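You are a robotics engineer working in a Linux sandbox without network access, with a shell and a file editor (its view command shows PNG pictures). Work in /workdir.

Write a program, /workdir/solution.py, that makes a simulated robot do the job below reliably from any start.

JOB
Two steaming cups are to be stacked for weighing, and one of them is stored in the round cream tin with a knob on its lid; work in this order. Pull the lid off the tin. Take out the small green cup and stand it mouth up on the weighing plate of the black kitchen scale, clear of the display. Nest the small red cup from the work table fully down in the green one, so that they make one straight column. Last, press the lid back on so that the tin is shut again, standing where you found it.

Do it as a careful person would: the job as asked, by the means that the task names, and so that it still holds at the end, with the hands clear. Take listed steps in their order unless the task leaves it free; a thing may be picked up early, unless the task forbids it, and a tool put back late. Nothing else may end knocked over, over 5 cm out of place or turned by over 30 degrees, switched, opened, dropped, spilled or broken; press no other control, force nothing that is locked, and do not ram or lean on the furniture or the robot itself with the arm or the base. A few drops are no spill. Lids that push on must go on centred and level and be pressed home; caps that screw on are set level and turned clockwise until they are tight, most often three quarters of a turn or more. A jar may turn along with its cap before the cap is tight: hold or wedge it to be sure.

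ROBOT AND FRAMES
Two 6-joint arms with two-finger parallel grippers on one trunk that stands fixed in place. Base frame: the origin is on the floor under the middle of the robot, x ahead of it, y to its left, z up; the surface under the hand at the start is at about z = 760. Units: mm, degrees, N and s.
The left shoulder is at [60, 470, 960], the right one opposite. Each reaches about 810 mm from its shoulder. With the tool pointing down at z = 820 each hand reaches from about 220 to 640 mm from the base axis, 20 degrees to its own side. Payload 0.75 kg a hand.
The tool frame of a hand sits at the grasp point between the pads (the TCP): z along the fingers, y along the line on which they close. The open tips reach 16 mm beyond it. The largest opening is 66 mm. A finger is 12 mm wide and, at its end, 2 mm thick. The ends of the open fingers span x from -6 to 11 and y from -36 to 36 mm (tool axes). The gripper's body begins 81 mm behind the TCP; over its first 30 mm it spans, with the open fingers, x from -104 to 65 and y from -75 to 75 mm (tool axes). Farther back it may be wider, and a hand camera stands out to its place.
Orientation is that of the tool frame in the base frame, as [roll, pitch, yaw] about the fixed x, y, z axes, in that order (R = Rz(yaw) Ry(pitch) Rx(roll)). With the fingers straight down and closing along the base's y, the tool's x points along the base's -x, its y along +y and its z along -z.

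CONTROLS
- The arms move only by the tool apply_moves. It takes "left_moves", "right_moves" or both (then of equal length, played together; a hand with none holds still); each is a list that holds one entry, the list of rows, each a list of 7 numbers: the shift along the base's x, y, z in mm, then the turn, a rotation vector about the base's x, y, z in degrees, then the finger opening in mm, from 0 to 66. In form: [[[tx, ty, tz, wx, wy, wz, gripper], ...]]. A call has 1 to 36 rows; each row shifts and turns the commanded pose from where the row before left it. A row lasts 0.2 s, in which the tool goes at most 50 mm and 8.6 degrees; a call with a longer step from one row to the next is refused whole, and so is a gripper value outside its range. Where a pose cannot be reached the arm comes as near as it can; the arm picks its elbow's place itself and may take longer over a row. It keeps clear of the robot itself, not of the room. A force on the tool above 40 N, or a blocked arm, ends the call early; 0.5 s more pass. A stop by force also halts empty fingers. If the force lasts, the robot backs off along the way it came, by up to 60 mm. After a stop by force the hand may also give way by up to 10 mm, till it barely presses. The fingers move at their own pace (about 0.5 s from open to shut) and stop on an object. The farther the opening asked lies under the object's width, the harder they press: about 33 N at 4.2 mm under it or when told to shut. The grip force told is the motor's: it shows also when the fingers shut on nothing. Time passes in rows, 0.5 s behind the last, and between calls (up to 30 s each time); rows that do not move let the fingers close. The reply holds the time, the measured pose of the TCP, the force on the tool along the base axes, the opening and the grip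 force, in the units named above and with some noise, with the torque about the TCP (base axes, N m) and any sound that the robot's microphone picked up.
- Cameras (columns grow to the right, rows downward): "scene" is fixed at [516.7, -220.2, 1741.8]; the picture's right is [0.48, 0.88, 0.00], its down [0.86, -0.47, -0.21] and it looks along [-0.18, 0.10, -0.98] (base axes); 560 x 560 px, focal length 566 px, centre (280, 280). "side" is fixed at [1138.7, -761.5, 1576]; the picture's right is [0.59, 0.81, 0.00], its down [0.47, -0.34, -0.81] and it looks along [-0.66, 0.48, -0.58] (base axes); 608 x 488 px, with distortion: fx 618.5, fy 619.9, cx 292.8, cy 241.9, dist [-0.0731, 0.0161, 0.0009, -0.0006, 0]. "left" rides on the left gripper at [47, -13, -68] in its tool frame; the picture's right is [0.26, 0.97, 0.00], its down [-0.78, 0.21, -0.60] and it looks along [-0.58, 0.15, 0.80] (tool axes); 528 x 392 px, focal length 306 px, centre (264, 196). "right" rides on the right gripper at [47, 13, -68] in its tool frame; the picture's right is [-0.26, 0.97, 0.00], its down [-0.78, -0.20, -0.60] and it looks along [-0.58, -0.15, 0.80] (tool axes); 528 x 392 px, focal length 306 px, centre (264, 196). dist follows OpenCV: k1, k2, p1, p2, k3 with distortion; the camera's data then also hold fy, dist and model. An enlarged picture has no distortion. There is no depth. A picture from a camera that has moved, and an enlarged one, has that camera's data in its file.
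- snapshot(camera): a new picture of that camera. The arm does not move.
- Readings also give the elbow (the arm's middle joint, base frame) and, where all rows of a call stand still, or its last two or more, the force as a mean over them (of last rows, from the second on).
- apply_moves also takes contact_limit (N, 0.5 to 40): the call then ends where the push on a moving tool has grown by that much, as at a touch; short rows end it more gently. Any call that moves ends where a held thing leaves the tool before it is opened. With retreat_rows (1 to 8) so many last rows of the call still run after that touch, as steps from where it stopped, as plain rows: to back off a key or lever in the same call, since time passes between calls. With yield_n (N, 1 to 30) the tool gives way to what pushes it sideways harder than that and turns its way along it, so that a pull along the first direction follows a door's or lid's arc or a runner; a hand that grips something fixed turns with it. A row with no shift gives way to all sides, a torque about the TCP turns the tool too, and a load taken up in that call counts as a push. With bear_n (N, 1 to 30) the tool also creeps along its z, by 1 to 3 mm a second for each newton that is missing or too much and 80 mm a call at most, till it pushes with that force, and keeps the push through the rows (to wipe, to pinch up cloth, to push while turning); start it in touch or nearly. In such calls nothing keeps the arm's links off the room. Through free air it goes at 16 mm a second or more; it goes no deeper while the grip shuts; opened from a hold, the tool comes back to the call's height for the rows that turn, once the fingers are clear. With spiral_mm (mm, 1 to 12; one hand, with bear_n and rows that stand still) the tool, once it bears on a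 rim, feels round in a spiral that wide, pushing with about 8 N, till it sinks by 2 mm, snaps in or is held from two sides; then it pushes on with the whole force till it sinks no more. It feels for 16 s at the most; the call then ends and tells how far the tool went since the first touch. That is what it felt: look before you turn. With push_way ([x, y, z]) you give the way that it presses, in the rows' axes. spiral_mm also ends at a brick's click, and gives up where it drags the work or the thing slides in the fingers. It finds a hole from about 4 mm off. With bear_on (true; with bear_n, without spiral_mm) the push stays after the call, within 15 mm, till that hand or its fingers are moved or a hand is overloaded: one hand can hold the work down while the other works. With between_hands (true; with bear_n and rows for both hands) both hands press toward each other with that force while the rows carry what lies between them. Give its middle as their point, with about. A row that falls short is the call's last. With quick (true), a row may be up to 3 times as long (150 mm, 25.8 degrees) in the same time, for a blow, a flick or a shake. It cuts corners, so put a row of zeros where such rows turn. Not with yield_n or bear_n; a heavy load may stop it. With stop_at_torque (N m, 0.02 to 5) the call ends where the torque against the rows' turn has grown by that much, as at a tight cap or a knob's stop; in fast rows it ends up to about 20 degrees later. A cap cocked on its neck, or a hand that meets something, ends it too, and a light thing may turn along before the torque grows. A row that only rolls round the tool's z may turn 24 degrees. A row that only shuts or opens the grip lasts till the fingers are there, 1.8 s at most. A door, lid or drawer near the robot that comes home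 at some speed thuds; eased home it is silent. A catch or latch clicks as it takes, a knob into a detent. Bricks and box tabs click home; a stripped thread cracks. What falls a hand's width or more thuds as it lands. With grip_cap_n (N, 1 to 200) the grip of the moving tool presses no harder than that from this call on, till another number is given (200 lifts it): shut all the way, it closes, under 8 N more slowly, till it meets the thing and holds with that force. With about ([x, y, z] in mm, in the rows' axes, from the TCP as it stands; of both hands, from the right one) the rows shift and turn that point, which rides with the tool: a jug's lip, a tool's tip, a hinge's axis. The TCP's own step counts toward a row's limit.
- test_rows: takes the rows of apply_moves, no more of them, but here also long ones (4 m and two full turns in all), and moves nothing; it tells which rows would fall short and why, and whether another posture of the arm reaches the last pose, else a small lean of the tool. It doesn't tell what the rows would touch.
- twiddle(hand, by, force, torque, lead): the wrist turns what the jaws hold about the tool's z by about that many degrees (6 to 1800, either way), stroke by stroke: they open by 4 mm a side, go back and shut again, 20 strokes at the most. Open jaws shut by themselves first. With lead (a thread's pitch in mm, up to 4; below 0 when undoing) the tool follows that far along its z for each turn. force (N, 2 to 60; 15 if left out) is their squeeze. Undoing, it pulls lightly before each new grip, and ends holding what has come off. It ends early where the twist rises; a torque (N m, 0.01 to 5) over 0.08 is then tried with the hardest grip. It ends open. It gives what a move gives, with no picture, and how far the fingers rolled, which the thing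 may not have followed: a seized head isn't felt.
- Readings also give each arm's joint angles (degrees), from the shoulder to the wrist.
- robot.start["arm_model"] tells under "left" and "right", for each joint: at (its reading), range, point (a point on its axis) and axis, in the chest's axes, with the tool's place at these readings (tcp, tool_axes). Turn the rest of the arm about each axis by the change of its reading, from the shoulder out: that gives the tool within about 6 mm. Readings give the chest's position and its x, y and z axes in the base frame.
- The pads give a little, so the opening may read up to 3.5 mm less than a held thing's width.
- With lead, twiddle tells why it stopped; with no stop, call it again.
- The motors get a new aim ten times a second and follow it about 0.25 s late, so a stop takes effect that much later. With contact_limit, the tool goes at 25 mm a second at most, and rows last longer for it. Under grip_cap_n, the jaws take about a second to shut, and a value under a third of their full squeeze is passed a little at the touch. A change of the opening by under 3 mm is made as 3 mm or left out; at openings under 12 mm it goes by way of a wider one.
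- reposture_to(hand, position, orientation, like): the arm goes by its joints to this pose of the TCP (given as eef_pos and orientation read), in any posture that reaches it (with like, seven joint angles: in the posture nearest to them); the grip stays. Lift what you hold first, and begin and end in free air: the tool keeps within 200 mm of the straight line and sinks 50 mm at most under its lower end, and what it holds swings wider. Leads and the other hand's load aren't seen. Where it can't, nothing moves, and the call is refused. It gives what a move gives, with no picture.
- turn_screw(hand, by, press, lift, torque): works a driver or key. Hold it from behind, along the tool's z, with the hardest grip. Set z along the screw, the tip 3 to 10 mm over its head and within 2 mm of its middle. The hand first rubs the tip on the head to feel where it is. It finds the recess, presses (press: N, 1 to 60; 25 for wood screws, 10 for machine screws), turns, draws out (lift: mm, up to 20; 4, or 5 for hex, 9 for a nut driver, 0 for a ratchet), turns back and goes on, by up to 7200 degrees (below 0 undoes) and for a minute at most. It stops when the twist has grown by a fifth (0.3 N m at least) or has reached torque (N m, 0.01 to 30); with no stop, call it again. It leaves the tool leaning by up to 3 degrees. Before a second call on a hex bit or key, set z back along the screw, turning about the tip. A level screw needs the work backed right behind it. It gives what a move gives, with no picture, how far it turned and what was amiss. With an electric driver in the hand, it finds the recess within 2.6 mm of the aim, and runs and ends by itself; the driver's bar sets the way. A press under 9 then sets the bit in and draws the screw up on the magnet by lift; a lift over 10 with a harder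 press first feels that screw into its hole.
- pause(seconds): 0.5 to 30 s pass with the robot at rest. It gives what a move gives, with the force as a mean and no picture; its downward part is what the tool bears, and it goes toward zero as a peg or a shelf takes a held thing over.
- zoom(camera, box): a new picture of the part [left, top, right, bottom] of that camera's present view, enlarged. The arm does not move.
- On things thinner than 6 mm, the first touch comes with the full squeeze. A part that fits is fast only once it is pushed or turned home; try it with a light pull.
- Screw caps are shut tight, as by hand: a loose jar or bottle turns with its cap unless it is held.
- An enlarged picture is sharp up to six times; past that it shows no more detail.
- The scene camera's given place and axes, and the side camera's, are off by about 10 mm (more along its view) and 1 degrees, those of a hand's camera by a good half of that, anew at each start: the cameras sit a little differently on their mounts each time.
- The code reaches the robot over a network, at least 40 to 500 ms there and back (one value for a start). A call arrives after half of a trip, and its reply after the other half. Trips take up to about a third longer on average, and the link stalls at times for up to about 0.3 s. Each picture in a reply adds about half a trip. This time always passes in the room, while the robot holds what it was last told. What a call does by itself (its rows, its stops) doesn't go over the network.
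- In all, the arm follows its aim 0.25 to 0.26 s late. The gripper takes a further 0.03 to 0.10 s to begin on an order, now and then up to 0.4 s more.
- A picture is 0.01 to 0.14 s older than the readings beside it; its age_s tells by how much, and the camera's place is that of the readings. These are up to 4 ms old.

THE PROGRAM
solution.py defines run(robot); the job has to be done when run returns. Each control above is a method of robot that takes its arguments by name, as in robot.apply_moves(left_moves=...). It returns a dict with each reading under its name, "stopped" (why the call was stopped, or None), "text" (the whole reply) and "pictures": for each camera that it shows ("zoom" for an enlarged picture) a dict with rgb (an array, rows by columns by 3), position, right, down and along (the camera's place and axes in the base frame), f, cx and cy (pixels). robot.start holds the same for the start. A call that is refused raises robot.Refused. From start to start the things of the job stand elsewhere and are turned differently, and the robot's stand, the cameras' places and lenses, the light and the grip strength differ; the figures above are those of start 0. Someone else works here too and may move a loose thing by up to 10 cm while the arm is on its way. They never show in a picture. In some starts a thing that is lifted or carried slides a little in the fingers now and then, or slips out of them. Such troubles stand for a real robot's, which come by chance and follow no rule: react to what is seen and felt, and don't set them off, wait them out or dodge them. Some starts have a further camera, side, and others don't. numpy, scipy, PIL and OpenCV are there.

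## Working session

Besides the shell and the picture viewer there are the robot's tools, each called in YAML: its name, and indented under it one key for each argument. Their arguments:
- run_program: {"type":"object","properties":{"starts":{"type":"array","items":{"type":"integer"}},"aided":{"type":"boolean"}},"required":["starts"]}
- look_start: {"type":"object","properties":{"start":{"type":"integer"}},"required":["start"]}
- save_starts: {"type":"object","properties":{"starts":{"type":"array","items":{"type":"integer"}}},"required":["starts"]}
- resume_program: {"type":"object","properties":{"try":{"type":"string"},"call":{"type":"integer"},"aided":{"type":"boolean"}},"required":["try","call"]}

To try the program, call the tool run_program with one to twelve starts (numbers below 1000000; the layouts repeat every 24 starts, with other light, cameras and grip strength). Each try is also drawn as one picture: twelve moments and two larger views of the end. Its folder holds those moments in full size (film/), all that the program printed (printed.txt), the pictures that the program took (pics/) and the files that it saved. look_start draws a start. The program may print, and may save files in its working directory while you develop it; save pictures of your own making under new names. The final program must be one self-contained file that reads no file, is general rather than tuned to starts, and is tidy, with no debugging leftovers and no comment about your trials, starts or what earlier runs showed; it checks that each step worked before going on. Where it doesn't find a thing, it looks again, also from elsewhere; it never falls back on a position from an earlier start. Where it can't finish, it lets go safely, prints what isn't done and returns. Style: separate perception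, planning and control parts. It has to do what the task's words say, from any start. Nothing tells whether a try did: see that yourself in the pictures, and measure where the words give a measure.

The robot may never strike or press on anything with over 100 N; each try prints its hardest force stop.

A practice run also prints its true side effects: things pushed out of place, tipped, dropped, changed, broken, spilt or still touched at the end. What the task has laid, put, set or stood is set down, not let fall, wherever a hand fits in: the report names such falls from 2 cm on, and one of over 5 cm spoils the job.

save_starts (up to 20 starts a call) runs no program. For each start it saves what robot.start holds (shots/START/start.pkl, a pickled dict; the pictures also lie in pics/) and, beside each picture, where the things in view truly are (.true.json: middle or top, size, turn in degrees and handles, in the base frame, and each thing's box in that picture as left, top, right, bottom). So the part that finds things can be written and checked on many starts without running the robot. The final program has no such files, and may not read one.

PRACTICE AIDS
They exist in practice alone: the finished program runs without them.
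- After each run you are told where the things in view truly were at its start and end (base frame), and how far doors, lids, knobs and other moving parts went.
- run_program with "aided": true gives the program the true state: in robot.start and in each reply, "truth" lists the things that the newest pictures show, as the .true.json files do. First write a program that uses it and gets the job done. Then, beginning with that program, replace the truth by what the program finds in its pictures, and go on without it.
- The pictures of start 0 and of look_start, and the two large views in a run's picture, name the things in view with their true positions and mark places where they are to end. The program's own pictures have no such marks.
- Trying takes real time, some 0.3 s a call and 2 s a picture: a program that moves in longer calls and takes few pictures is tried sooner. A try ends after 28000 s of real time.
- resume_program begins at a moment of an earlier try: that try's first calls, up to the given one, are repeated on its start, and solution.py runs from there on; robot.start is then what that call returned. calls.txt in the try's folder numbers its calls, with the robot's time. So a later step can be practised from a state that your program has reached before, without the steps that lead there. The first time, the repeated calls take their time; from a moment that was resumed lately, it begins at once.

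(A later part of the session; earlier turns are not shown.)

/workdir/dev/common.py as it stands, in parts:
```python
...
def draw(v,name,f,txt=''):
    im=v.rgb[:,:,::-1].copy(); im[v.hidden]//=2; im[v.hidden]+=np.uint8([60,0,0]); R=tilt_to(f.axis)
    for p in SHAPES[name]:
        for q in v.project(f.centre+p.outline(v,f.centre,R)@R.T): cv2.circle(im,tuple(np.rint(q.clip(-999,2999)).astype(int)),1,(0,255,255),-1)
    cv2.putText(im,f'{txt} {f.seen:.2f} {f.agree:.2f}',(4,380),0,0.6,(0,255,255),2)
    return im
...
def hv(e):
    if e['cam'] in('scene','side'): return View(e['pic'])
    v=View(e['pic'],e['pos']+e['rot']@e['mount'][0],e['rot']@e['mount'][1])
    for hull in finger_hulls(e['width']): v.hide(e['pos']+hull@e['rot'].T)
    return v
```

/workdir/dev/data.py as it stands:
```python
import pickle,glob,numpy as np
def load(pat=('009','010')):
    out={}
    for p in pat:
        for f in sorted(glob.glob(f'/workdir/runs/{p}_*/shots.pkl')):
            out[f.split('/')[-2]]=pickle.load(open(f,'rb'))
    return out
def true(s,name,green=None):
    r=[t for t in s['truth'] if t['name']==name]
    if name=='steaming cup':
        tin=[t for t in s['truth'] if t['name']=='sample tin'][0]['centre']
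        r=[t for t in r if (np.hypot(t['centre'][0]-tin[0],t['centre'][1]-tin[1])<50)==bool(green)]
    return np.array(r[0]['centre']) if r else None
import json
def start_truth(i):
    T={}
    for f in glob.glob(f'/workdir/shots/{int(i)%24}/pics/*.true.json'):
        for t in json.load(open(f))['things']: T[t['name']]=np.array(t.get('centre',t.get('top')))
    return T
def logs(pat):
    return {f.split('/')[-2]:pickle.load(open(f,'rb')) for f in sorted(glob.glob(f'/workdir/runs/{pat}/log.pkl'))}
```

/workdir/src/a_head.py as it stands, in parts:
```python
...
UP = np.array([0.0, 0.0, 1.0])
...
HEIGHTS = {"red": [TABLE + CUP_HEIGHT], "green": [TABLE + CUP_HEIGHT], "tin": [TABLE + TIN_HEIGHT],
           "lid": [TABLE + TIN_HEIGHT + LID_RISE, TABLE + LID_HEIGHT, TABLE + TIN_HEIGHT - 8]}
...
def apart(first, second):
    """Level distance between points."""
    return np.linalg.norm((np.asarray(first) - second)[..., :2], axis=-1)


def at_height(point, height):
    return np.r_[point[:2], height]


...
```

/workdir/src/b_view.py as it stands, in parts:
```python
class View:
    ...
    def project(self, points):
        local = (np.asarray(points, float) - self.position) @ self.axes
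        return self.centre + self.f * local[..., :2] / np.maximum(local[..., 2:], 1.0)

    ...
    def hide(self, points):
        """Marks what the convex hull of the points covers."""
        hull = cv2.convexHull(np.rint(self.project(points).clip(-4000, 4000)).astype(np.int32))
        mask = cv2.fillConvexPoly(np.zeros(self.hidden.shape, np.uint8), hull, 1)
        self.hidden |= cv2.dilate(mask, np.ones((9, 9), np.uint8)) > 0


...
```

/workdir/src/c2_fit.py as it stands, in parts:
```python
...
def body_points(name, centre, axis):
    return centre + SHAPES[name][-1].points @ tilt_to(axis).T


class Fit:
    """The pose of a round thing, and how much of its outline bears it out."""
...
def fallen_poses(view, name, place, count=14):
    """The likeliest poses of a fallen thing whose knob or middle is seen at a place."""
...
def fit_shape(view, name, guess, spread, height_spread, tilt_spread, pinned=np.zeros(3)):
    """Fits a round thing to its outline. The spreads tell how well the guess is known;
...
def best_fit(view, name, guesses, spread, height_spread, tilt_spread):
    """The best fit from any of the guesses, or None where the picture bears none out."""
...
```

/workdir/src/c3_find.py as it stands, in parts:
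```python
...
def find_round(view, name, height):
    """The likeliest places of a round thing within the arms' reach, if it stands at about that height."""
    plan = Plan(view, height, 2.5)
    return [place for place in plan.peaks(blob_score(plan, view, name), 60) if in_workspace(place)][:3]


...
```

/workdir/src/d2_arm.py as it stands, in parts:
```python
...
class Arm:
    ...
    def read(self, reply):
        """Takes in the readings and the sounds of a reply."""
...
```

```bash
cd /workdir && cat src/d2_arm.py src/e_hand.py; cat dev/dbg.py; cat dev/common.py
```

```text
# ------------------------------------------------------------------- control

class JointLag:
    """Each joint trails its command by an offset plus a friction band in the direction
    of travel. A Kalman filter keeps track of both."""

    def __init__(self, kin):
        self.kin = kin
        self.state = np.r_[np.zeros(6), np.ones(6)]
        self.cov = np.diag(np.r_[np.full(6, 0.7), 0.5, 0.15, 0.3, 0.5, 0.5, 0.5] ** 2)

    def design(self, q, way):
        """The matrix that gives the joints' lag from the filter's state."""
        position, rotation, _ = self.kin.forward(q)
        reach = np.linalg.norm((position - 0.7 * WRIST * rotation[:, 2] - self.kin.shoulder)[:2])
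        band = np.array([0.14, 0.25 + 0.0018 * reach, 0.42, 0.08, 0.15, 0.1])
        return np.hstack([np.eye(6), np.diag(band * way)])

    def expected(self, q, way):
        return self.design(q, way) @ self.state

    def loosen(self, spread):
        self.cov[:6, :6] += np.eye(6) * spread ** 2

    def update(self, q, way, lag):
        """Takes in the lag that a move has left in the joints that moved."""
        moving = way != 0
        to_joints = np.degrees(np.linalg.inv(self.kin.forward(q)[2]))
        noise = to_joints @ np.diag(np.r_[np.full(3, 0.7), np.radians(np.full(3, 0.2))] ** 2) @ to_joints.T
        design, noise = self.design(q, way)[moving], noise[np.ix_(moving, moving)]
        gain = self.cov @ design.T @ np.linalg.inv(design @ self.cov @ design.T + noise)
        self.state += gain @ np.clip(lag[moving] - design @ self.state, -3, 3)
        self.state = np.r_[np.clip(self.state[:6], -5, 5), np.clip(self.state[6:], 0.3, 2.0)]
        self.cov -= gain @ design @ self.cov


class Arm:
    """Moves one arm along straight lines, making up for the lag of its joints and for the
    skew by which the tool's true orientation differs from its readings."""

    STILL = np.array([0.03, 0.06, 0.1, 0.15, 0.15, 0.15])

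    def __init__(self, robot, side):
        self.robot, self.side = robot, side
        start = robot.start
        self.kin = Kinematics(start["arm_model"][side], np.array(start["chest position"]))
        self.lag = JointLag(self.kin)
        self.skew = np.zeros(3)
        self.snapped = False
        self.read(start)
        self.opening = OPEN
        self.aim, self.q_aim = self.reading, self.q.copy()

    def read(self, reply):
        """Takes in the readings and the sounds of a reply."""
        side = self.side
        self.reading = (np.array(reply[side + "_eef_pos"], float),
                        Rotation.from_euler("xyz", reply[side + "_orientation"], degrees=True).as_matrix())
        self.width = reply[side + "_width"]
        self.force = np.array(reply.get(side + "_mean force", reply[side + "_contact_force"]))
        self.q = self.kin.inverse(*self.reading, np.array(reply[side + "_joint angles"])[self.kin.joints])
        self.stopped = reply["stopped"]
        for sound in re.findall(r"\b(snap|pop)\b", reply["text"].partition("heard")[2]):
            self.snapped = sound == "snap"
        self.position, self.rotation = self.true_pose(*self.reading)

    def true_pose(self, position, rotation):
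        """A pose as read, corrected for the skew; read_pose is the inverse."""
        fix = turn(self.kin.heading(position) @ self.skew)
        lever = WRIST * (rotation[:, 2] + UP)
        return position + fix @ lever - lever, fix @ rotation

    def read_pose(self, position, rotation):
        fix = turn(self.kin.heading(position) @ self.skew)
        lever = WRIST * (fix.T @ rotation[:, 2] + UP)
        return position - fix @ lever + lever, fix.T @ rotation

    def command(self, aims, rest=2, **options):
        """Sends joint aims as rows, split where a step would be too long."""
        rows = []
        for q in aims:
            position, rotation, _ = self.kin.forward(q)
            shift, spin = position - self.aim[0], turn_vector(rotation @ self.aim[1].T)
            parts = int(max(np.linalg.norm(shift) / 48, np.linalg.norm(spin) / 8.3)) + 1
            rows += [[*map(float, np.r_[shift, spin] / parts), float(self.opening)]] * parts
            self.aim, self.q_aim = (position, rotation), q
        rows += [[0.0] * 6 + [float(self.opening)]] * rest
        for first in range(0, len(rows), 36):
            try:
                self.read(self.robot.apply_moves(**{self.side + "_moves": [rows[first:first + 36]]}, **options))
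            except self.robot.Refused as refusal:
                self.stopped = f"a move was refused: {refusal}"
            if self.stopped:
                self.aim, self.q_aim = self.reading, self.q.copy()
                self.lag.loosen(0.7)
                raise Setback(self.stopped)

    def follow(self, poses, learn=True):
        """Takes the tool through the poses, one a row."""
        q, aim, reached, way, aims = self.q, self.q_aim, self.q.copy(), np.zeros(6), []
        for pose in poses:
            position, rotation = self.read_pose(*pose)
            q = self.kin.inverse(self.kin.within_reach(position, rotation), rotation, q)
            going = np.abs(q - reached) > self.STILL
            way = np.where(going, np.sign(q - reached), way)
            reached = np.where(going, q, reached)
            aim = np.where(going, q + self.lag.expected(q, way), aim)
            aims.append(aim)
        self.lag.loosen(0.03 + 0.01 * np.abs(q - self.q).max())
        self.command(aims)
        if learn and way.any():
            self.lag.update(self.q, way, self.q_aim - self.q)

    def move(self, position, rotation, step=30, learn=True):
        """A straight move, in which the tool turns evenly as seen from the shoulder."""
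        heading = self.kin.heading
        begin = heading(self.position).T @ self.rotation
        spin = turn_vector(heading(position).T @ rotation @ begin.T)
        shift = position - self.position
        count = int(max(np.linalg.norm(shift) / step, np.linalg.norm(spin) / 7)) + 1
        self.follow([(self.position + shift * t, heading(self.position + shift * t) @ turn(spin * t) @ begin)
                     for t in np.arange(1, count + 1) / count], learn)

    def settle(self, position, rotation, step=30, tolerance=1.2):
        """Moves to a pose in free air and corrects what is left."""
        for _ in range(3):
            self.move(position, rotation, step)
            if np.linalg.norm(self.position - position) < tolerance:
                break

    def push(self, depth):
        """Lowers the command by depth, and tells how far the tool has followed."""
        height = self.position[2]
        step = np.linalg.solve(self.kin.forward(self.q)[2], [0, 0, -depth, 0, 0, 0])
        self.command([self.q_aim + np.degrees(step)])
        return height - self.position[2]

    def touch_down(self, position, rotation, above, below):
        """Lowers the tool from above a pose to no farther than below it. Tells whether it came to rest."""
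        self.move(position + above * UP, rotation, step=6, learn=False)
        while self.push(4) > 1.5:
            if self.position[2] < position[2] - below:
                return False
        return True

    def press_home(self):
        """Bears down on what the tool rests on: firmly, and harder till it is heard to snap in."""
        with suppress(Setback):
            for _ in range(12):
                if self.force[2] < (0.6 if self.snapped else 1) * LID_PRESS:
                    self.push(2.5)

    def relax(self):
        """Takes the strain out of the joints, so that the tool stays put when it is freed."""
        self.command([self.q + self.lag.expected(self.q, np.zeros(6))], rest=1)

    def grip(self, opening, force=200):
        self.opening = opening
        self.command([], grip_cap_n=force)


class Load:
    """A held thing: its centre and axis in the tool frame, and where it may be set down."""

    def __init__(self, name, offset, axis, refuge):
        self.name, self.offset, self.axis, self.refuge = name, offset, axis, refuge


class Hand(Arm):
    """An arm with its camera and the thing that it holds."""

    SAFE_HEIGHT = TABLE + 175
    UNKNOWN_SKEW, MOST_SKEW = 4.0, 11.0

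    def __init__(self, robot, side):
        super().__init__(robot, side)
        self.picture = robot.start["pictures"][side]
        self.mount = Mount(self.picture, self.position, self.rotation)
        self.mount.add(self.picture, self.width)
        self.skew_spread, self.skew_seen_at = self.UNKNOWN_SKEW, self.position
        self.load = None

    def travel(self, position, rotation):
        """Moves the empty hand over everything on the table."""
        if apart(position, self.position) > 70:
            if self.position[2] < self.SAFE_HEIGHT - 5:
                self.move(at_height(self.position, self.SAFE_HEIGHT), self.rotation)
            if position[2] < self.SAFE_HEIGHT:
                self.move(at_height(position, self.SAFE_HEIGHT), rotation, step=45)
        self.move(position, rotation, step=45)

    def stand_aside(self):
        place = np.array([300, np.sign(self.kin.shoulder[1]) * 480, 1080])
        if np.linalg.norm(place - self.position) > 30:
            self.travel(place, self.kin.facing(place))

    def look(self):
        self.picture = self.robot.snapshot(camera=self.side)["pictures"][self.side]

    def calibrate(self):
        """Shows the camera the open fingers against changing ground, till their outline is clear."""
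        position, rotation = self.position, self.rotation
        for spin in (-35, 35, 70, -70):
            if self.mount.pictures >= (3 if self.mount.measured else 13):
                break
            self.move(position, rotation @ turn(UP * spin))
            self.look()
            self.mount.add(self.picture, self.width)
        if rotation is not self.rotation:
            self.move(position, rotation)

    def view(self, past_load=True):
        view = self.mount.view(self.picture, self.position, self.rotation, self.width)
        if self.load and past_load:
            view.hide(self.load_points())
        return view

    def skew_doubt(self):
        return min(self.skew_spread + 0.008 * np.linalg.norm(self.position - self.skew_seen_at), self.UNKNOWN_SKEW)

    def learn_skew(self, name, fit):
        """A thing that stands upright tells the skew; its fit is corrected along with the tool's pose."""
        doubt = self.skew_doubt()
        error = self.kin.heading(self.position).T @ turn_vector(tilt_to(UP, fit.axis))
        if np.linalg.norm(self.skew + error) < self.MOST_SKEW:
            gain = doubt ** 2 / (doubt ** 2 + AXIS_ERROR[name] ** 2)
            offset, axis = self.in_tool(fit)
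            self.skew = self.skew + gain * error
            self.skew_spread, self.skew_seen_at = doubt * np.sqrt(1 - gain), self.position
            self.position, self.rotation = self.true_pose(*self.reading)
            fit.centre, fit.axis = self.position + self.rotation @ offset, self.rotation @ axis
        return fit

    def in_tool(self, fit):
        return self.rotation.T @ (fit.centre - self.position), self.rotation.T @ fit.axis

    def measure(self, name, guess, spread):
        """The pose of a round thing near the guess in the last picture, or None. What is partly
        hidden by a load tells its distance poorly, so there the guessed height counts for more."""
        fit = best_fit(self.view(), name, [guess], spread, 1.5 if self.load else 8, self.skew_doubt() + 1.5)
        return fit and self.learn_skew(name, fit)

    def find(self, name, place):
        """Looks for a thing at a place and anywhere else in the camera's view."""
        self.look()
        fit = find_pose(self.view(), name, place, self.skew_doubt() + 1.5)
        return fit and self.learn_skew(name, fit)

    def home_in(self, name, fit, pose_at, tolerance=1.5):
        """Goes to the pose that a thing's place calls for, measuring that place anew as it goes."""
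        for _ in range(5):
            self.move(*pose_at(fit), step=20)
            self.look()
            guess = Fit(fit.centre, fit.rest_axis)
            fit = self.measure(name, guess, 9) or self.measure(name, guess, 22)
            if fit is None:
                raise Setback(f"{NAMES[name]} is not where it was seen")
            if np.linalg.norm(self.position - pose_at(fit)[0]) < tolerance:
                break
        return fit

    def vantage(self, name, centre, pose, share):
        """The pose, shifted as little as it takes to show a share of a thing's rim past the load."""
        view = self.view()
        rim = centre + RADII[name] * CIRCLE
        for radius in range(0, 121, 15):
            for shift in radius * CIRCLE[::10]:
                as_now = (rim - pose[0] - shift) @ pose[1] @ self.rotation.T + self.position
                if view.shows(view.project(as_now)).mean() > share and self.kin.strain(pose[0] + shift, pose[1]) < 1.05:
                    return pose[0] + shift, pose[1]
        return pose

    def load_pose(self):
        return self.position + self.rotation @ self.load.offset, self.rotation @ self.load.axis

    def load_points(self):
        return body_points(self.load.name, *self.load_pose())

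    def inspect_load(self):
        """Makes sure that the load is still held, and measures how it sits between the pads."""
        load = self.load
        if self.width < LEAST_WIDTH[load.name]:
            raise Setback(f"{NAMES[load.name]} is not in the fingers")
        self.look()
        view, guess = self.view(False), Fit(*self.load_pose())
        pinned = self.rotation[:, 1] * (load.name in CUPS)
        near, wide = (fit_shape(view, load.name, guess, spread, spread, spread, pinned) for spread in (4, 14))
        fit = wide if wide.agree > near.agree + 0.1 else near
        if fit.agree > 0.45:
            load.offset, load.axis = self.in_tool(fit)

    def pose_for(self, centre, rotation, axis=UP):
        """The tool pose, near the rotation, that brings the load to a centre and an axis."""
        rotation = tilt_to(axis, rotation @ self.load.axis) @ rotation
        return centre - rotation @ self.load.offset, rotation

    def release(self):
        """Eases the fingers off the load, draws them back and opens them."""
        self.relax()
        self.load = None
        self.grip(min(self.width + 12, OPEN))
        self.move(self.position - 30 * self.rotation[:, 2], self.rotation, step=10)
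        self.grip(OPEN)

import pickle as _pk, traceback as _tb, time as _time
np.set_printoptions(precision=1, suppress=True, linewidth=200)
_LOG=[]; _MV=[]; _T={'truth':None,'clock':0,'tag':'','n':0}
def _tr(names=('steaming cup','lid','sample tin','kitchen scale')):
    if not _T['truth']: return ''
    return ' '.join('%s%s%s'%(t['name'][-3:],np.array(t['centre']).astype(int).tolist(),('/%d'%t['tilt'] if t.get('tilt') else '')) for t in _T['truth'] if t['name'] in names).replace(', ',',')
class _Robot:
    def __init__(s,r): s.r=r; s.start=r.start
    def apply_moves(s,**k):
        o=s.r.apply_moves(**k); _T['clock']=o['clock']; _T['n']+=1
        if o['stopped']: print('  !!',_T['n'],o['stopped'][:90])
        sd='left' if 'left_moves' in k else 'right'; _MV.append((_T['n'],_T['tag'],sd,o[sd+'_eef_pos'],o[sd+'_orientation'],o[sd+'_contact_force'],o[sd+'_width'],o['stopped'],o['text'] if o['stopped'] or 'sound' in o['text'].lower() or 'hear' in o['text'].lower() else None))
        if 'heard' in o['text']: print('  heard',_T['n'],o['text'].partition('heard')[2])
        return o
    def snapshot(s,**k):
        o=s.r.snapshot(**k); _T['truth']=o.get('truth'); _T['n']+=1
        if k['camera'] in('scene','side'): _LOG.append(dict(n=_T['n'],tag=_T['tag'],cam=k['camera'],pic=o['pictures'][k['camera']],truth=_T['truth']))
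        return o
    def __getattr__(s,n): return getattr(s.r,n)
def _wrap(cls,name,after=None,tag=False):
    f=getattr(cls,name)
    def g(self,*a,**k):
        if tag: old=_T['tag']; _T['tag']=name; print('%s#%d t=%.0f %s'%('' if name in Job.STEPS else ' ',_T['n'],_T['clock'],name),*[x for x in a if isinstance(x,str)],*[x.side for x in a if isinstance(x,Hand)])
        try: r=f(self,*a,**k)
        finally:
            if tag: _T['tag']=old
        if after: after(self,r,*a,**k)
        return r
    setattr(cls,name,g)
def _look(h,r):
    _LOG.append(dict(n=_T['n'],tag=_T['tag'],cam=h.side,pic=h.picture,pos=h.position,rot=h.rotation,width=h.width,mount=(h.mount.position,h.mount.axes,h.mount.measured),load=h.load and (h.load.name,h.load.offset,h.load.axis),truth=_T['truth']))
_wrap(Hand,'look',_look)
_fs=fit_shape
def fit_shape(view,name,guess,*a,**k):
    f=_fs(view,name,guess,*a,**k)
    if f.agree>0.4: print('     fit #%d'%_T['n'],name,f.centre,'d',f.centre-guess.centre,'ax',np.degrees(f.axis[:2]),'/%.0f'%f.tilt,'%.2f %.2f'%(f.seen,f.agree),'BAD' if f.agree<0.5 else '')
    return f
_fsc=find_scale
def find_scale(view):
    s=_fsc(view)
    print('     scale #%d'%_T['n'],s and (s.plate,'ag %.2f'%s.agree))
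    return s
_wrap(Hand,'inspect_load',lambda h,r: print('   load',h.load.offset,np.degrees(np.arcsin(h.load.axis[:2])),'w %.1f'%h.width,_tr()))
_wrap(Arm,'touch_down',lambda h,r,*a: print('   gap %.1f'%(h.position[2]-a[0][2]),r,'F',h.force))
_wrap(Job,'locate',lambda j,r,*a: print('   at',r[1].centre,'/%.1f'%r[1].tilt,r[0].side,'skew',r[0].skew,'' if r[0].mount.measured else 'UNMOUNTED',_tr()),True)
_wrap(Job,'find_spot',lambda j,r,*a: print('   spot',r),True)
for _n in list(Job.STEPS)+['take_lid','take_cup','set_down','seat_lid','locate_tin','recover','tip_upright','turn_over','lower_into_green']:
    if hasattr(Job,_n): _wrap(Job,_n,None,True)
_wrap(Job,'survey_plate',lambda j,r,*a: print('   plate',j.plate,_tr()),True)
_wrap(Arm,'press_home',lambda h,r,*a: print('   pressed',h.force,h.position,h.snapped))
_run=run
def run(robot):
    import sys,io
    real=sys.stdout; sys.stdout=buf=io.StringIO()
    try: _run(_Robot(robot))
    except Exception: print('CRASH',_tb.format_exc())
    finally:
        sys.stdout=real
        for e in _LOG: e['pic']=dict(e['pic'])
        _pk.dump(_LOG,open('log.pkl','wb')); _pk.dump(_MV,open('mv.pkl','wb')); open('dbg.txt','w').write(buf.getvalue())
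    print(' | '.join(l[:90].replace('Setback: ','') for l in dict.fromkeys(buf.getvalue().split('\n')) if l.startswith(('Trying','Setback','CRASH','Not done','The job')))[:400])
import sys,time; sys.path.insert(0,'/workdir/dev')
import glob as _g
exec(''.join(open(f).read() for f in sorted(_g.glob('/workdir/src/[a-c]*.py'))))
from data import *; from mont import mont
np.set_printoptions(precision=1,suppress=True,linewidth=200)
def draw(v,name,f,txt=''):
    im=v.rgb[:,:,::-1].copy(); im[v.hidden]//=2; im[v.hidden]+=np.uint8([60,0,0]); R=tilt_to(f.axis)
    for p in SHAPES[name]:
        for q in v.project(f.centre+p.outline(v,f.centre,R)@R.T): cv2.circle(im,tuple(np.rint(q.clip(-999,2999)).astype(int)),1,(0,255,255),-1)
    cv2.putText(im,f'{txt} {f.seen:.2f} {f.agree:.2f}',(4,380),0,0.6,(0,255,255),2)
    return im
def mounts(k,S):
    M={}
    for side in ('right','left'):
        ss=[s for s in S if s['side']==side and s['cam']==side and s['width']>65][:3]
        M[side]=Mount(ss[0]['pic'],ss[0]['pos'],ss[0]['rot'])
        for s in ss[:2]: M[side].add(s['pic'],s['width'])
        if not M[side].measured: print(k,side,'NOT MEASURED')
    return M
def hv(e):
    if e['cam'] in('scene','side'): return View(e['pic'])
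    v=View(e['pic'],e['pos']+e['rot']@e['mount'][0],e['rot']@e['mount'][1])
    for hull in finger_hulls(e['width']): v.hide(e['pos']+hull@e['rot'].T)
    return v
```

```bash
cd /workdir && cat > /tmp/s69.py <<'EOF'
exec(open('/workdir/dev/common.py').read())
import pickle
L=pickle.load(open('/workdir/runs/042_start69/log.pkl','rb'))
es=[e for e in L if 100<=e['n']<=110]
ims=[]
for e in es:
    print(e['n'],e['tag'],e['cam'],e['pos'],e['load'] and e['load'][0])
    v=hv(e)
    if e['load']:
        v.hide(body_points(e['load'][0],e['pos']+e['rot']@e['load'][1],e['rot']@e['load'][2]))
    im=v.rgb[:,:,::-1].copy(); im[v.hidden]//=2
    ims.append(im)
cv2.imwrite('/workdir/view/a.png',np.hstack(ims))
EOF
python /tmp/s69.py; grep -n -B12 -A6 "not where it was stood" runs/042_start69/dbg.txt | cut -c1-200
```

```text
103 take_cup left [426.9 153.1 822.1] red
107 lower_into_green left [471.    2.8 865.6] red
109 recover left [470.2   2.5 880.5] red
96-   at [400.8 134.4 791.2] /0.3 left skew [3.4 0.1 0. ]  tin[449,-210,800] cup[461,-6,793] cup[401,135,775] ale[449,-10,769] lid[490,-427,782]
97-     fit #95 red [404.2 131.8 787.1] d [ 3.4 -2.6 -4.1] ax [-2.1 -0. ] /2 0.82 0.66 
98-     fit #95 red [404.2 131.8 787.1] d [-0. -0.  0.] ax [-2.4 -0. ] /2 0.81 0.64 
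99-     fit #97 red [403.8 132.2 788.8] d [-0.1  0.4 -0.5] ax [-1.  0.] /1 0.81 0.68 
100-     fit #97 red [403.8 132.1 788.7] d [ 0. -0. -0.] ax [-1.1  0.1] /1 0.81 0.67 
101-     fit #103 red [405.  131.9 814.9] d [ 0.8 -1.7 -1.4] ax [-0.3  0.4] /0 0.60 0.57 
102-     fit #103 red [405.  131.8 814.8] d [ 0.8 -1.7 -1.4] ax [-0.3  0.4] /1 0.60 0.63 
103-   load [  0.7 -25.7  18. ] [ -0.1 -21.6] w 3.9 tin[449,-210,800] cup[461,-6,793] cup[403,135,801]/1 ale[449,-10,769] lid[490,-427,782]
104- #103 t=176 lower_into_green left
105-     fit #107 red [488.4 -22.5 857.4] d [ 0.3 -0.1 -0.8] ax [ 1.2 -0.1] /1 0.61 0.73 
106-     fit #107 red [488.5 -22.6 857.2] d [ 0.5 -0.1 -1. ] ax [ 1.2 -0. ] /1 0.61 0.71 
107-   load [  0.5 -25.6  18.8] [ -1.3 -22. ] w 3.9 tin[449,-210,800] cup[461,-6,793] cup[487,-24,846]/1 ale[449,-10,769] lid[490,-427,782]
108:Setback: the green cup is not where it was stood
109- #107 t=184 recover
110-     fit #109 red [487.6 -22.9 872.1] d [ 0.2 -0.1 -0.1] ax [ 1.3 -0.2] /1 0.61 0.71 
111-     fit #109 red [487.6 -22.9 872.2] d [ 0.2 -0.1 -0.1] ax [ 1.3 -0.2] /1 0.61 0.75 
112-   load [  0.4 -25.7  19. ] [ -1.1 -22.1] w 3.9 tin[449,-210,800] cup[461,-6,793] cup[486,-24,861]/1 ale[449,-10,769] lid[490,-427,782]
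113-#109 t=187 place_green
114- #109 t=187 set_down left
```

View /workdir/view/a.png

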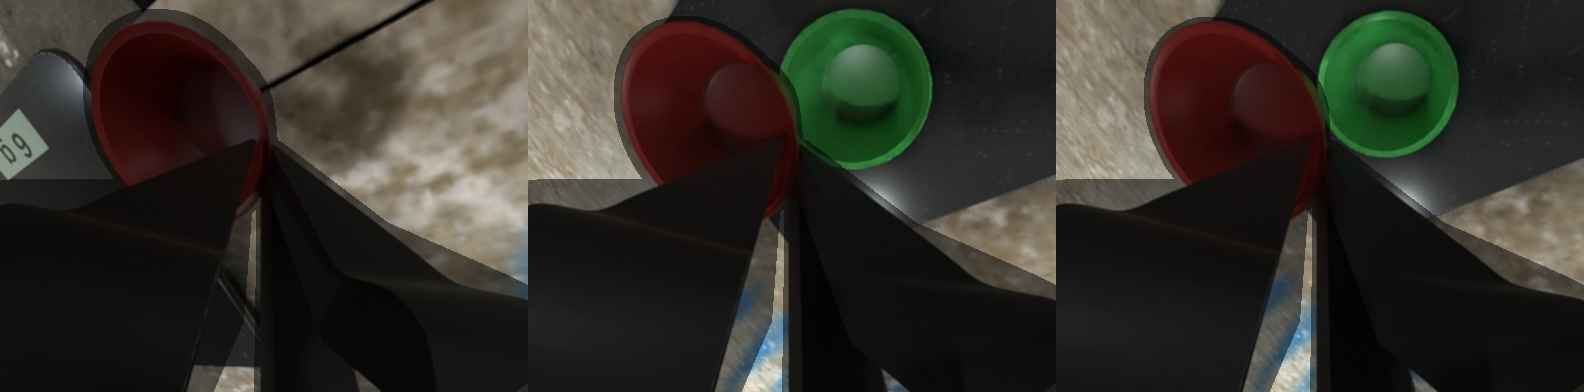

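```bash
cd /workdir && grep -n "green" runs/042_start69/dbg.txt | cut -c1-170 | sed -n 1,60p | tail -40; cat > /tmp/s69b.py <<'EOF'
exec(open('/workdir/dev/common.py').read())
import pickle
L=pickle.load(open('/workdir/runs/042_start69/log.pkl','rb'))
e=[e for e in L if e['n']==107][0]
v=hv(e); v.hide(body_points(e['load'][0],e['pos']+e['rot']@e['load'][1],e['rot']@e['load'][2]))
for z in (795,800,805,810,815):
  for sp,hs in((22,1.5),(35,1.5),(35,8)):
    f=fit_shape(v,'green',Fit(np.array([461.,-6,z])),sp,hs,4)
    print(z,sp,hs,f.centre,f.tilt,f.seen,f.agree)
EOF
python /tmp/s69b.py
```

```text
56:     fit #50 green [ 448.9 -211.9  794.3] d [ 0.5 -1.   0.4] ax [0.4 0.5] /1 1.00 0.92 
57:     fit #54 green [ 450.6 -212.2  793.8] d [ 1.4 -0.6 -0.6] ax [1.3 0.3] /1 0.84 0.72 
58:     fit #54 green [ 450.6 -212.2  793.8] d [ 0. -0.  0.] ax [1.2 0.2] /1 0.84 0.74 
59:     fit #56 green [ 450.7 -212.1  793.5] d [-0.2  0.1 -0.2] ax [0.5 0.1] /1 0.86 0.81 
60:     fit #62 green [ 450.2 -204.4  808.5] d [ 3.2  0.8 -1.9] ax [-4.5 20.7] /22 0.61 0.69 
61:     fit #62 green [ 450.2 -204.5  808.6] d [ 3.2  0.7 -1.8] ax [-4.3 20.7] /22 0.61 0.67 
64:     fit #66 green [460.6 -12.5 828.4] d [-0.3 -0.1  0.2] ax [-0.3  0.9] /1 0.61 0.58 
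65:     fit #66 green [460.5 -12.7 828.6] d [-0.4 -0.2  0.3] ax [-0.2  0.9] /1 0.61 0.64 
68:#76 t=129 place_green
69: #76 t=129 locate green
70:     fit #78 green [462.4 -10.1 814.2] d [-1.9 -0.4  4.2] ax [0.9 0.5] /1 1.00 0.64 
71:     fit #78 green [462.1 -10.4 814.7] d [-0.2 -0.3  0.5] ax [1.4 0.9] /2 1.00 0.61 
72:     fit #78 green [462.2 -10.3 814.5] d [-2.1 -0.5  4.5] ax [1.1 0.9] /1 1.00 0.61 
73:     fit #78 green [462.2 -10.3 814.7] d [-15.3 -15.3  13.7] ax [1.6 0.9] /2 1.00 0.71 
74:     fit #78 green [462.2 -10.3 814.8] d [-0.  -0.   0.1] ax [1.6 0.7] /2 1.00 0.70 
75:     fit #78 green [459.9 -12.5 811.9] d [-2.5 -3.6  2.1] ax [-36.8 -36.1] /64 1.00 0.76 
76:     fit #78 green [462.6  -9.9 812.7] d [-4.6 -4.9 12.6] ax [0.8 2. ] /178 1.00 0.64 
77:     fit #78 green [462.5  -9.9 812.7] d [-4.9 -4.7 12.6] ax [0.5 1.8] /178 1.00 0.64 
78:     fit #78 green [462.6  -9.9 812.7] d [-4.3 -5.  12.6] ax [0.9 2.1] /178 1.00 0.62 
79:     fit #78 green [462.5  -9.9 812.7] d [-4.  -5.  12.6] ax [0.6 2. ] /178 1.00 0.64 
80:     fit #78 green [467.7  -5.6 787.8] d [  1.8   1.  -12.3] ax [-10.3 -12.6] /163 1.00 0.44 BAD
81:     fit #78 green [462.6  -9.9 812.7] d [-5.1 -4.3 12.6] ax [0.9 2.1] /178 1.00 0.64 
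82:     fit #78 green [462.5  -9.9 812.7] d [-3.6 -4.9 12.7] ax [0.6 1.8] /178 1.00 0.63 
83:     fit #78 green [462.5  -9.9 812.7] d [-1.4 -0.2  4.7] ax [0.7 1.9] /178 1.00 0.66 
84:     fit #78 green [459.8 -12.5 812. ] d [-0.  -0.1  0. ] ax [-36.8 -36.2] /64 1.00 0.78 
86: #78 t=132 survey_plate green
104: #103 t=176 lower_into_green left
108:Setback: the green cup is not where it was stood
113:#109 t=187 place_green
119: #123 t=212 locate green
120:     fit #127 green [465.2  -8.4 816.4] d [-0.   0.2 -0.4] ax [0.2 0.5] /1 1.00 0.73 
121:     fit #127 green [465.2  -8.4 816.3] d [ 0.   0.  -0.1] ax [0.1 0.5] /1 1.00 0.71 
122:     fit #127 green [465.2  -8.4 816.4] d [-0.   0.2 -0.4] ax [0.2 0.3] /0 1.00 0.70 
123:     fit #127 green [465.2  -8.4 816.3] d [-17.3 -15.9  15.3] ax [0.1 0.5] /0 1.00 0.74 
124:     fit #127 green [465.2  -8.4 816.4] d [-0.  -0.   0.1] ax [0.3 0.4] /1 1.00 0.71 
126: #127 t=221 survey_plate green
144: #146 t=254 lower_into_green left
148:     fit #150 green [459.8  -5.3 815.9] d [-5.6  2.1 -1. ] ax [5.9 5.3] /8 0.60 0.54 
149:     fit #150 green [460.3  -3.7 807.9] d [ 0.5  1.6 -7.9] ax [1.2 0.9] /2 0.68 0.84 
150:     fit #152 green [461.3  -2.8 807.5] d [ 0.4  0.4 -0.1] ax [-0.2 -1.5] /2 0.49 0.84 
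795 22 1.5 [461.9  -0.9 795.2] 1.1556665801155284 0.7444444444444445 0.16417910447761194
795 35 1.5 [461.   -2.3 795.2] 1.0266993640092614 0.8444444444444444 0.17105263157894737
795 35 8 [460.5  -4.2 807.7] 1.0007200153400524 0.7111111111111111 0.828125
800 22 1.5 [460.9  -2.9 800.5] 2.9876330741904105 0.7444444444444445 0.3283582089552239
800 35 1.5 [460.7  -3.6 800.7] 2.9676678894178834 0.7666666666666667 0.3188405797101449
800 35 8 [460.5  -4.1 807.8] 0.9087640720792134 0.7111111111111111 0.8125
805 22 1.5 [460.5  -4.2 807.5] 1.27435522745507 0.7111111111111111 0.796875
805 35 1.5 [460.5  -4.2 807.4] 1.2900899038232718 0.7111111111111111 0.796875
805 35 8 [460.5  -4.1 807.7] 1.3663221763384834 0.7111111111111111 0.765625
810 22 1.5 [460.5  -4.1 807.9] 1.0450960098997135 0.7111111111111111 0.84375
810 35 1.5 [460.5  -4.1 807.8] 1.0636030280325446 0.7111111111111111 0.84375
810 35 8 [460.5  -4.1 807.8] 0.9681682903222945 0.7111111111111111 0.828125
815 22 1.5 [460.2  -4.1 814.5] 1.839061505185043 0.6777777777777778 0.3114754098360656
815 35 1.5 [460.4  -4.3 814.6] 1.35135977601973 0.6777777777777778 0.22950819672131148
815 35 8 [460.5  -4.1 807.8] 0.9697697384994665 0.7111111111111111 0.84375
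```

```bash
cd /workdir && sed -n 85,88p runs/042_start69/dbg.txt | cut -c1-200; cat src/c3_find.py; cat > /tmp/s69c.py <<'EOF'
exec(open('/workdir/dev/common.py').read())
import pickle
L=pickle.load(open('/workdir/runs/042_start69/log.pkl','rb'))
e=[e for e in L if e['n']==78][0]
v=hv(e)
f=fit_shape(v,'green',Fit(np.array([461.,-10,812])),10,8,4)
ims=[draw(v,'green',f), v.rgb[:,:,::-1]]
c=v.project(f.centre).astype(int)
ims=[cv2.resize(im[max(c[1]-70,0):c[1]+70,c[0]-70:c[0]+70],None,fx=4,fy=4,interpolation=cv2.INTER_CUBIC) for im in ims]
cv2.imwrite('/workdir/view/a.png',np.hstack(ims))
EOF
python /tmp/s69c.py
```

```text
   at [465.2  -8.6 816.8] /0.4 right skew [-2.2 -4.2  0. ]  tin[449,-210,800] cup[461,-6,793] cup[401,135,775] ale[449,-10,769] lid[490,-427,782]
 #78 t=132 survey_plate green
     scale #80 (array([476.8,  -2.3, 778. ]), 'ag 0.62')
   plate [469.5 -11.  778. ] tin[449,-210,800] cup[461,-6,793] cup[401,135,775] lid[490,-427,782]


class Plan:
    """A view resampled onto a level plane, as seen from straight above."""

    def __init__(self, view, height, step, low=(130, -780), high=(800, 620)):
        x, y = np.meshgrid(np.arange(low[0], high[0], step), np.arange(low[1], high[1], step), indexing="ij")
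        self.points = np.dstack([x, y, np.full(x.shape, height)]).astype(float)
        self.pixels = view.project(self.points)
        self.shown = view.shows(self.pixels)
        self.step = step

    def image(self, field):
        return sample(np.ascontiguousarray(field), self.pixels)

    def ring_mean(self, image, inner, outer):
        """The mean of what is shown between two radii around each point, and its share of the ring."""
        half = int(outer / self.step)
        radius = np.hypot(*np.mgrid[-half:half + 1, -half:half + 1]) * self.step
        ring = np.float32((radius >= inner) & (radius <= outer))
        total, share = (cv2.filter2D(np.float32(a), -1, ring / ring.sum(), borderType=cv2.BORDER_CONSTANT)
                        for a in (image * self.shown, self.shown))
        return total / np.maximum(share, 1e-3), share

    def peaks(self, score, spacing):
        """The points where a score is positive and has a peak, the best first."""
        best = (score == ndimage.maximum_filter(score, int(spacing / self.step))) & (score > 0)
        return self.points[best][np.argsort(-score[best])]


def blob_score(plan, view, name):
    """How much a disc of the thing's colour stands out from the ring around it."""
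    r, g, b = channels(view)
    if name == "lid":
        image = plan.image(woodiness(view))
        inside, share = plan.ring_mean(image, 0, 9)
        around = plan.ring_mean(image, 15, 48)[0]
        spread = np.sqrt(np.maximum(plan.ring_mean(image ** 2, 15, 48)[0] - around ** 2, 0))
        light = plan.ring_mean(plan.image(g), 15, 48)[0]
        return (inside - around - 4 * spread - 0.05) * (light > 0.6) * (share > 0.7)
    if name == "tin":
        image = plan.image(-np.log((r + g + b) / 3 + 0.05))
        inside, share = plan.ring_mean(image, 35, 58)
        around = plan.ring_mean(image, 66, 78)[0]
        grey = np.abs(inside - 0.8) < 0.7
        return (inside - around - 0.15) * grey * (share > 0.4)
    own, other, least = (r, g, 0.28) if name == "red" else (g, r, 0.2)
    image = plan.image((own - np.maximum(other, b)) / (own + 0.1))
    inside, share = plan.ring_mean(image, 0, 27)
    return (inside - np.maximum(plan.ring_mean(image, 42, 54)[0], 0) - least) * (share > 0.4)


def find_round(view, name, height):
    """The likeliest places of a round thing within the arms' reach, if it stands at about that height."""
    plan = Plan(view, height, 2.5)
    return [place for place in plan.peaks(blob_score(plan, view, name), 60) if in_workspace(place)][:3]


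def find_pose(view, name, guess, tilt_spread):
    """The pose of a round thing at the guess or anywhere in the view, upright or fallen, or None."""
    expected = best_fit(view, name, [Fit(guess)], 20, 4, tilt_spread)
    if expected and expected.agree > 0.85:
        return expected
    places = [place for height in HEIGHTS[name] for place in find_round(view, name, height)]
    guesses = [Fit(guess)] + [Fit(place + 12 * (name in CUPS) * UP) for place in places]
    anywhere = best_fit(view, name, guesses, 20, 18, tilt_spread)
    fit = max(filter(None, (expected, anywhere)), key=lambda fit: fit.agree, default=None)
    if name in FALLEN_TILTS and places and (fit is None or fit.agree < 0.72):
        place = min(places, key=lambda place: apart(place, fit.centre if fit else guess))
        fallen = best_fit(view, name, fallen_poses(view, name, place), 8, 10, 15)
        if fallen and fallen.agree > (fit.agree + 0.1 if fit else 0.6):
            return fallen
    return fit


def box_outline(half, corner, spacing):
    """Points along the sides of a level rectangle, short of its corners, and their outward normals."""
    points, normals = [], []
    for normal in np.array([[1, 0, 0], [-1, 0, 0], [0, 1, 0], [0, -1, 0]]):
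        along = np.cross(UP, normal)
        length = abs(along @ half) - corner
        for shift in np.linspace(-length, length, int(2 * length / spacing) + 1):
            points.append(normal * half + along * shift)
            normals.append(normal)
    return np.array(points), np.array(normals)


class Scale:
    """The scale's weighing plate, from a fit to the outlines of the dark body and the light display.
    The scale's own x runs from the display to the plate."""

    def __init__(self, view, centre, yaw):
        body, off_body = box_outline(SCALE_HALF, 18, 9)
        side_shows = (((view.position - centre) @ turn(UP * yaw) - body) * off_body).sum(1) > 0
        display, off_display = box_outline(DISPLAY_HALF, 3, 5)
        points = np.vstack([body - np.outer(side_shows, UP * SCALE_HEIGHT / 2), DISPLAY_CENTRE + display])
        to_light = np.vstack([off_body, -off_display])
        dark = -log_brightness(view)

        def pixels_of(pose, points):
            x, y, heading, percent = pose
            return view.project([x, y, centre[2]] + (1 + percent / 100) * points @ turn(UP * heading).T)

        state = np.r_[centre[:2], yaw, 0]
        for reach in np.maximum(np.array([20, 10, 6, 5]) * view.pixels_per_mm(centre), 2.5):
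            pixels = pixels_of(state, points)
            normals = unit(pixels_of(state, points + to_light) - pixels)
            found, strength = find_edges(dark, pixels, normals, reach)
            used = (strength > 0.1) & view.shows(pixels) & view.shows(found)

            def misfit(x):
                return np.r_[((found - pixels_of(x, points)) * normals).sum(1) * used, 0.05 * (x - state), 0.5 * x[3]]

            state = least_squares(misfit, state, loss="cauchy", f_scale=0.3 * reach, max_nfev=20).x
        good = used & (np.abs(misfit(state)[:len(points)]) < 0.7 * reach)
        self.agree = min(good[:len(body)].mean(), good[len(body):].mean())
        self.plate = view.on_level(pixels_of(state, PLATE_CENTRE), centre[2])


def find_displays(view):
    """Places and yaws of strips that are lighter than what lies on each of their four sides."""
    plan = Plan(view, TABLE + SCALE_HEIGHT, 3.0)
    light = plan.image(log_brightness(view))
    grid = np.dstack([*np.mgrid[-18:19, -18:19] * plan.step, np.zeros((37, 37))])
    length, width = DISPLAY_HALF[:2]

    def mean_over(yaw, x, y, half_x, half_y):
        box = np.float32(np.all(np.abs(grid @ turn(UP * yaw) - [x, y, 0]) <= [half_x, half_y, 1], -1))
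        return cv2.filter2D(light, -1, box / box.sum())

    def contrast(yaw):
        sides = [mean_over(yaw, sign * (length + 6), 0, 3.5, width - 3) for sign in (-1, 1)]
        ends = [mean_over(yaw, 0, sign * (width + 8), length - 3, 4) for sign in (-1, 1)]
        return mean_over(yaw, 0, 0, length - 3, width - 3) - np.max(sides + ends, 0)

    yaws = np.arange(0, 180, 10)
    scores = np.array([contrast(yaw) for yaw in yaws])
    places = plan.peaks((scores.max(0) - 0.15) * plan.shown, 40)[:4]
    return [(place, yaws[scores[:, apart(plan.points, place) == 0].argmax()]) for place in places]


def find_scale(view):
    """The black scale, or None."""
    scales = [Scale(view, place - turn(UP * way) @ DISPLAY_CENTRE, way)
              for place, yaw in find_displays(view) for way in (yaw, yaw + 180)]
    return max((scale for scale in scales if scale.agree > 0.4), key=lambda scale: scale.agree, default=None)


def clutter_map(view, step=4.0):
    """The table as a plan, and how unlike the bare table each of its points looks."""
    plan = Plan(view, TABLE, step, (130, -860), (800, 700))
    logs = np.log(cv2.medianBlur(plan.image(np.dstack(channels(view))), 5) + 0.05)
    light, tint = logs.mean(2), logs - logs.mean(2, keepdims=True)
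    usual = plan.shown & (np.abs(light - np.percentile(light[plan.shown], 70)) < 0.3)
    odd = np.maximum(np.linalg.norm(tint - np.median(tint[usual], 0), axis=2) / 0.18,
                     np.abs(light - np.median(light[usual])) / 0.6)
    edges = ndimage.gaussian_gradient_magnitude(light, 1.0) / 0.07
    return plan, np.where(plan.shown, np.maximum(odd, edges), np.inf)


def free_spots(view, radius, landmarks):
    """Points with bare table all round them, and how far it reaches. Bare ground counts as
    table only where it runs up to one of the landmarks, which are known to stand on it."""
    plan, clutter = clutter_map(view)
    patches = ndimage.label(clutter < 1)[0]
    beside = np.any([apart(plan.points, place) < 140 for place in landmarks], 0)
    table = np.isin(patches, patches[beside & (patches > 0)])
    room = ndimage.distance_transform_edt(np.pad(table, 1))[1:-1, 1:-1] * plan.step
    free = room[::3, ::3] > radius
    return plan.points[::3, ::3][free], room[::3, ::3][free]
```

View /workdir/view/a.png

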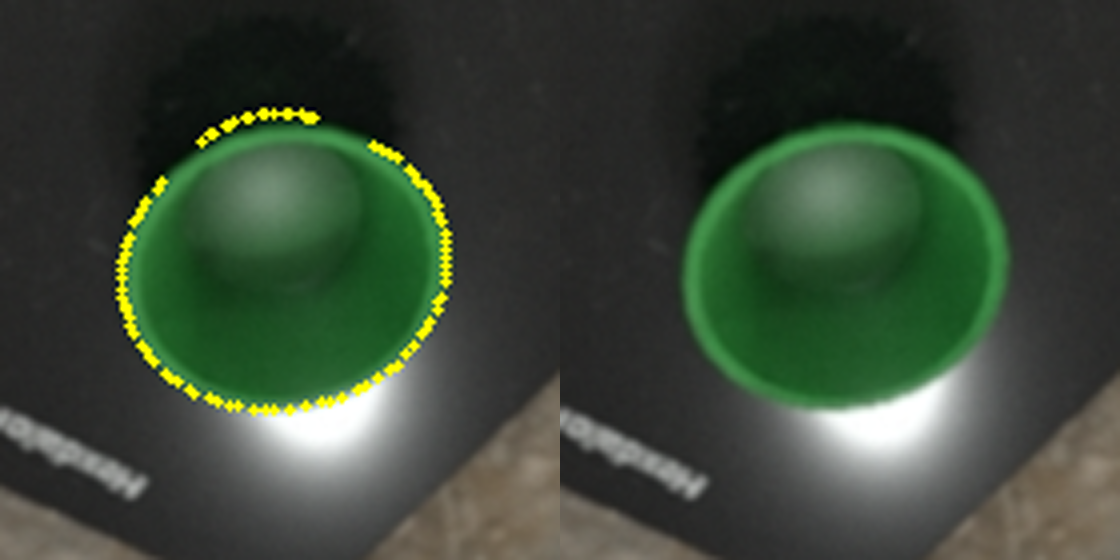

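```bash
cd /workdir && ls runs | sed 's/_start.*//' | sort | uniq -c | tr '\n' ' '; ls runs/*/log.pkl | wc -l; nproc; cat > /tmp/amb.py <<'EOF'
exec(open('/workdir/dev/common.py').read())
import pickle,glob,re,os
from multiprocessing import Pool
cv2.setNumThreads(1)
def job(d):
    out=[]
    try:
        L=pickle.load(open(d+'/log.pkl','rb')); txt=open(d+'/dbg.txt').read()
    except Exception: return out
    name=None; want={}
    lines=txt.split('\n'); last=None
    for l in lines:
        m=re.match(r' #\d+ t=\d+ locate (\w+)',l)
        if m: name=m.group(1); last=None
        m=re.match(r'\s+fit #(\d+) (\w+)',l)
        if m and name and m.group(2)==name: last=int(m.group(1))
        m=re.match(r'   at \[(.*?)\]',l)
        if m and name in('red','green') and last: want[last]=(name,np.array(m.group(1).split(),float)); name=None
    for e in L:
        if e['n'] in want and e['cam'] in('left','right') and e.get('truth'):
            name,at=want[e['n']]
            ts=[t for t in e['truth'] if t['name']=='steaming cup']
            if not ts: continue
            t=min(ts,key=lambda t:apart(np.array(t['centre']),at))
            if apart(np.array(t['centre']),at)>45: continue
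            v=hv(e); guess=at_height(at,789 if t['centre'][2]<785 else 807)
            expected=best_fit(v,name,[Fit(guess)],20,4,4.5)
            places=[p for h in HEIGHTS[name] for p in find_round(v,name,h)]
            anyw=best_fit(v,name,[Fit(guess)]+[Fit(p+12*UP) for p in places],20,18,4.5)
            fit=max(filter(None,(expected,anyw)),key=lambda f:f.agree,default=None)
            fallen=None
            if places and (fit is None or fit.agree<0.8 or t.get('tilt',0)>10):
                place=min(places,key=lambda p:apart(p,fit.centre if fit else guess))
                fallen=best_fit(v,name,fallen_poses(v,name,place),8,10,15)
            out.append((os.path.basename(d),e['n'],name,t.get('tilt',0) or 0,t['centre'][2],fit and (fit.agree,fit.tilt,fit.centre[2]),fallen and (fallen.agree,fallen.tilt,fallen.centre[2])))
    return out
ds=[d for d in sorted(glob.glob('/workdir/runs/0*')) if int(os.path.basename(d)[:3])>=24]
with Pool(os.cpu_count()) as p: R=sum(p.map(job,ds),[])
pickle.dump(R,open('/tmp/amb.pkl','wb'))
print(len(R))
EOF
time timeout 560 python /tmp/amb.py
```

```text
      1 003       1 004       1 005       1 006       1 007       1 008       1 009       6 010       1 011       1 012       1 013       1 014       1 015       1 016       1 017       1 018       1 019       1 020       8 021       6 022       8 023       6 024       6 025       3 026       4 027       5 028       4 029       4 030       3 031       4 032       4 033       5 034      12 038       3 039       2 040       4 041      12 042 107
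2
455
real	0m58.406s
user	1m36.872s
sys	0m7.141s
```

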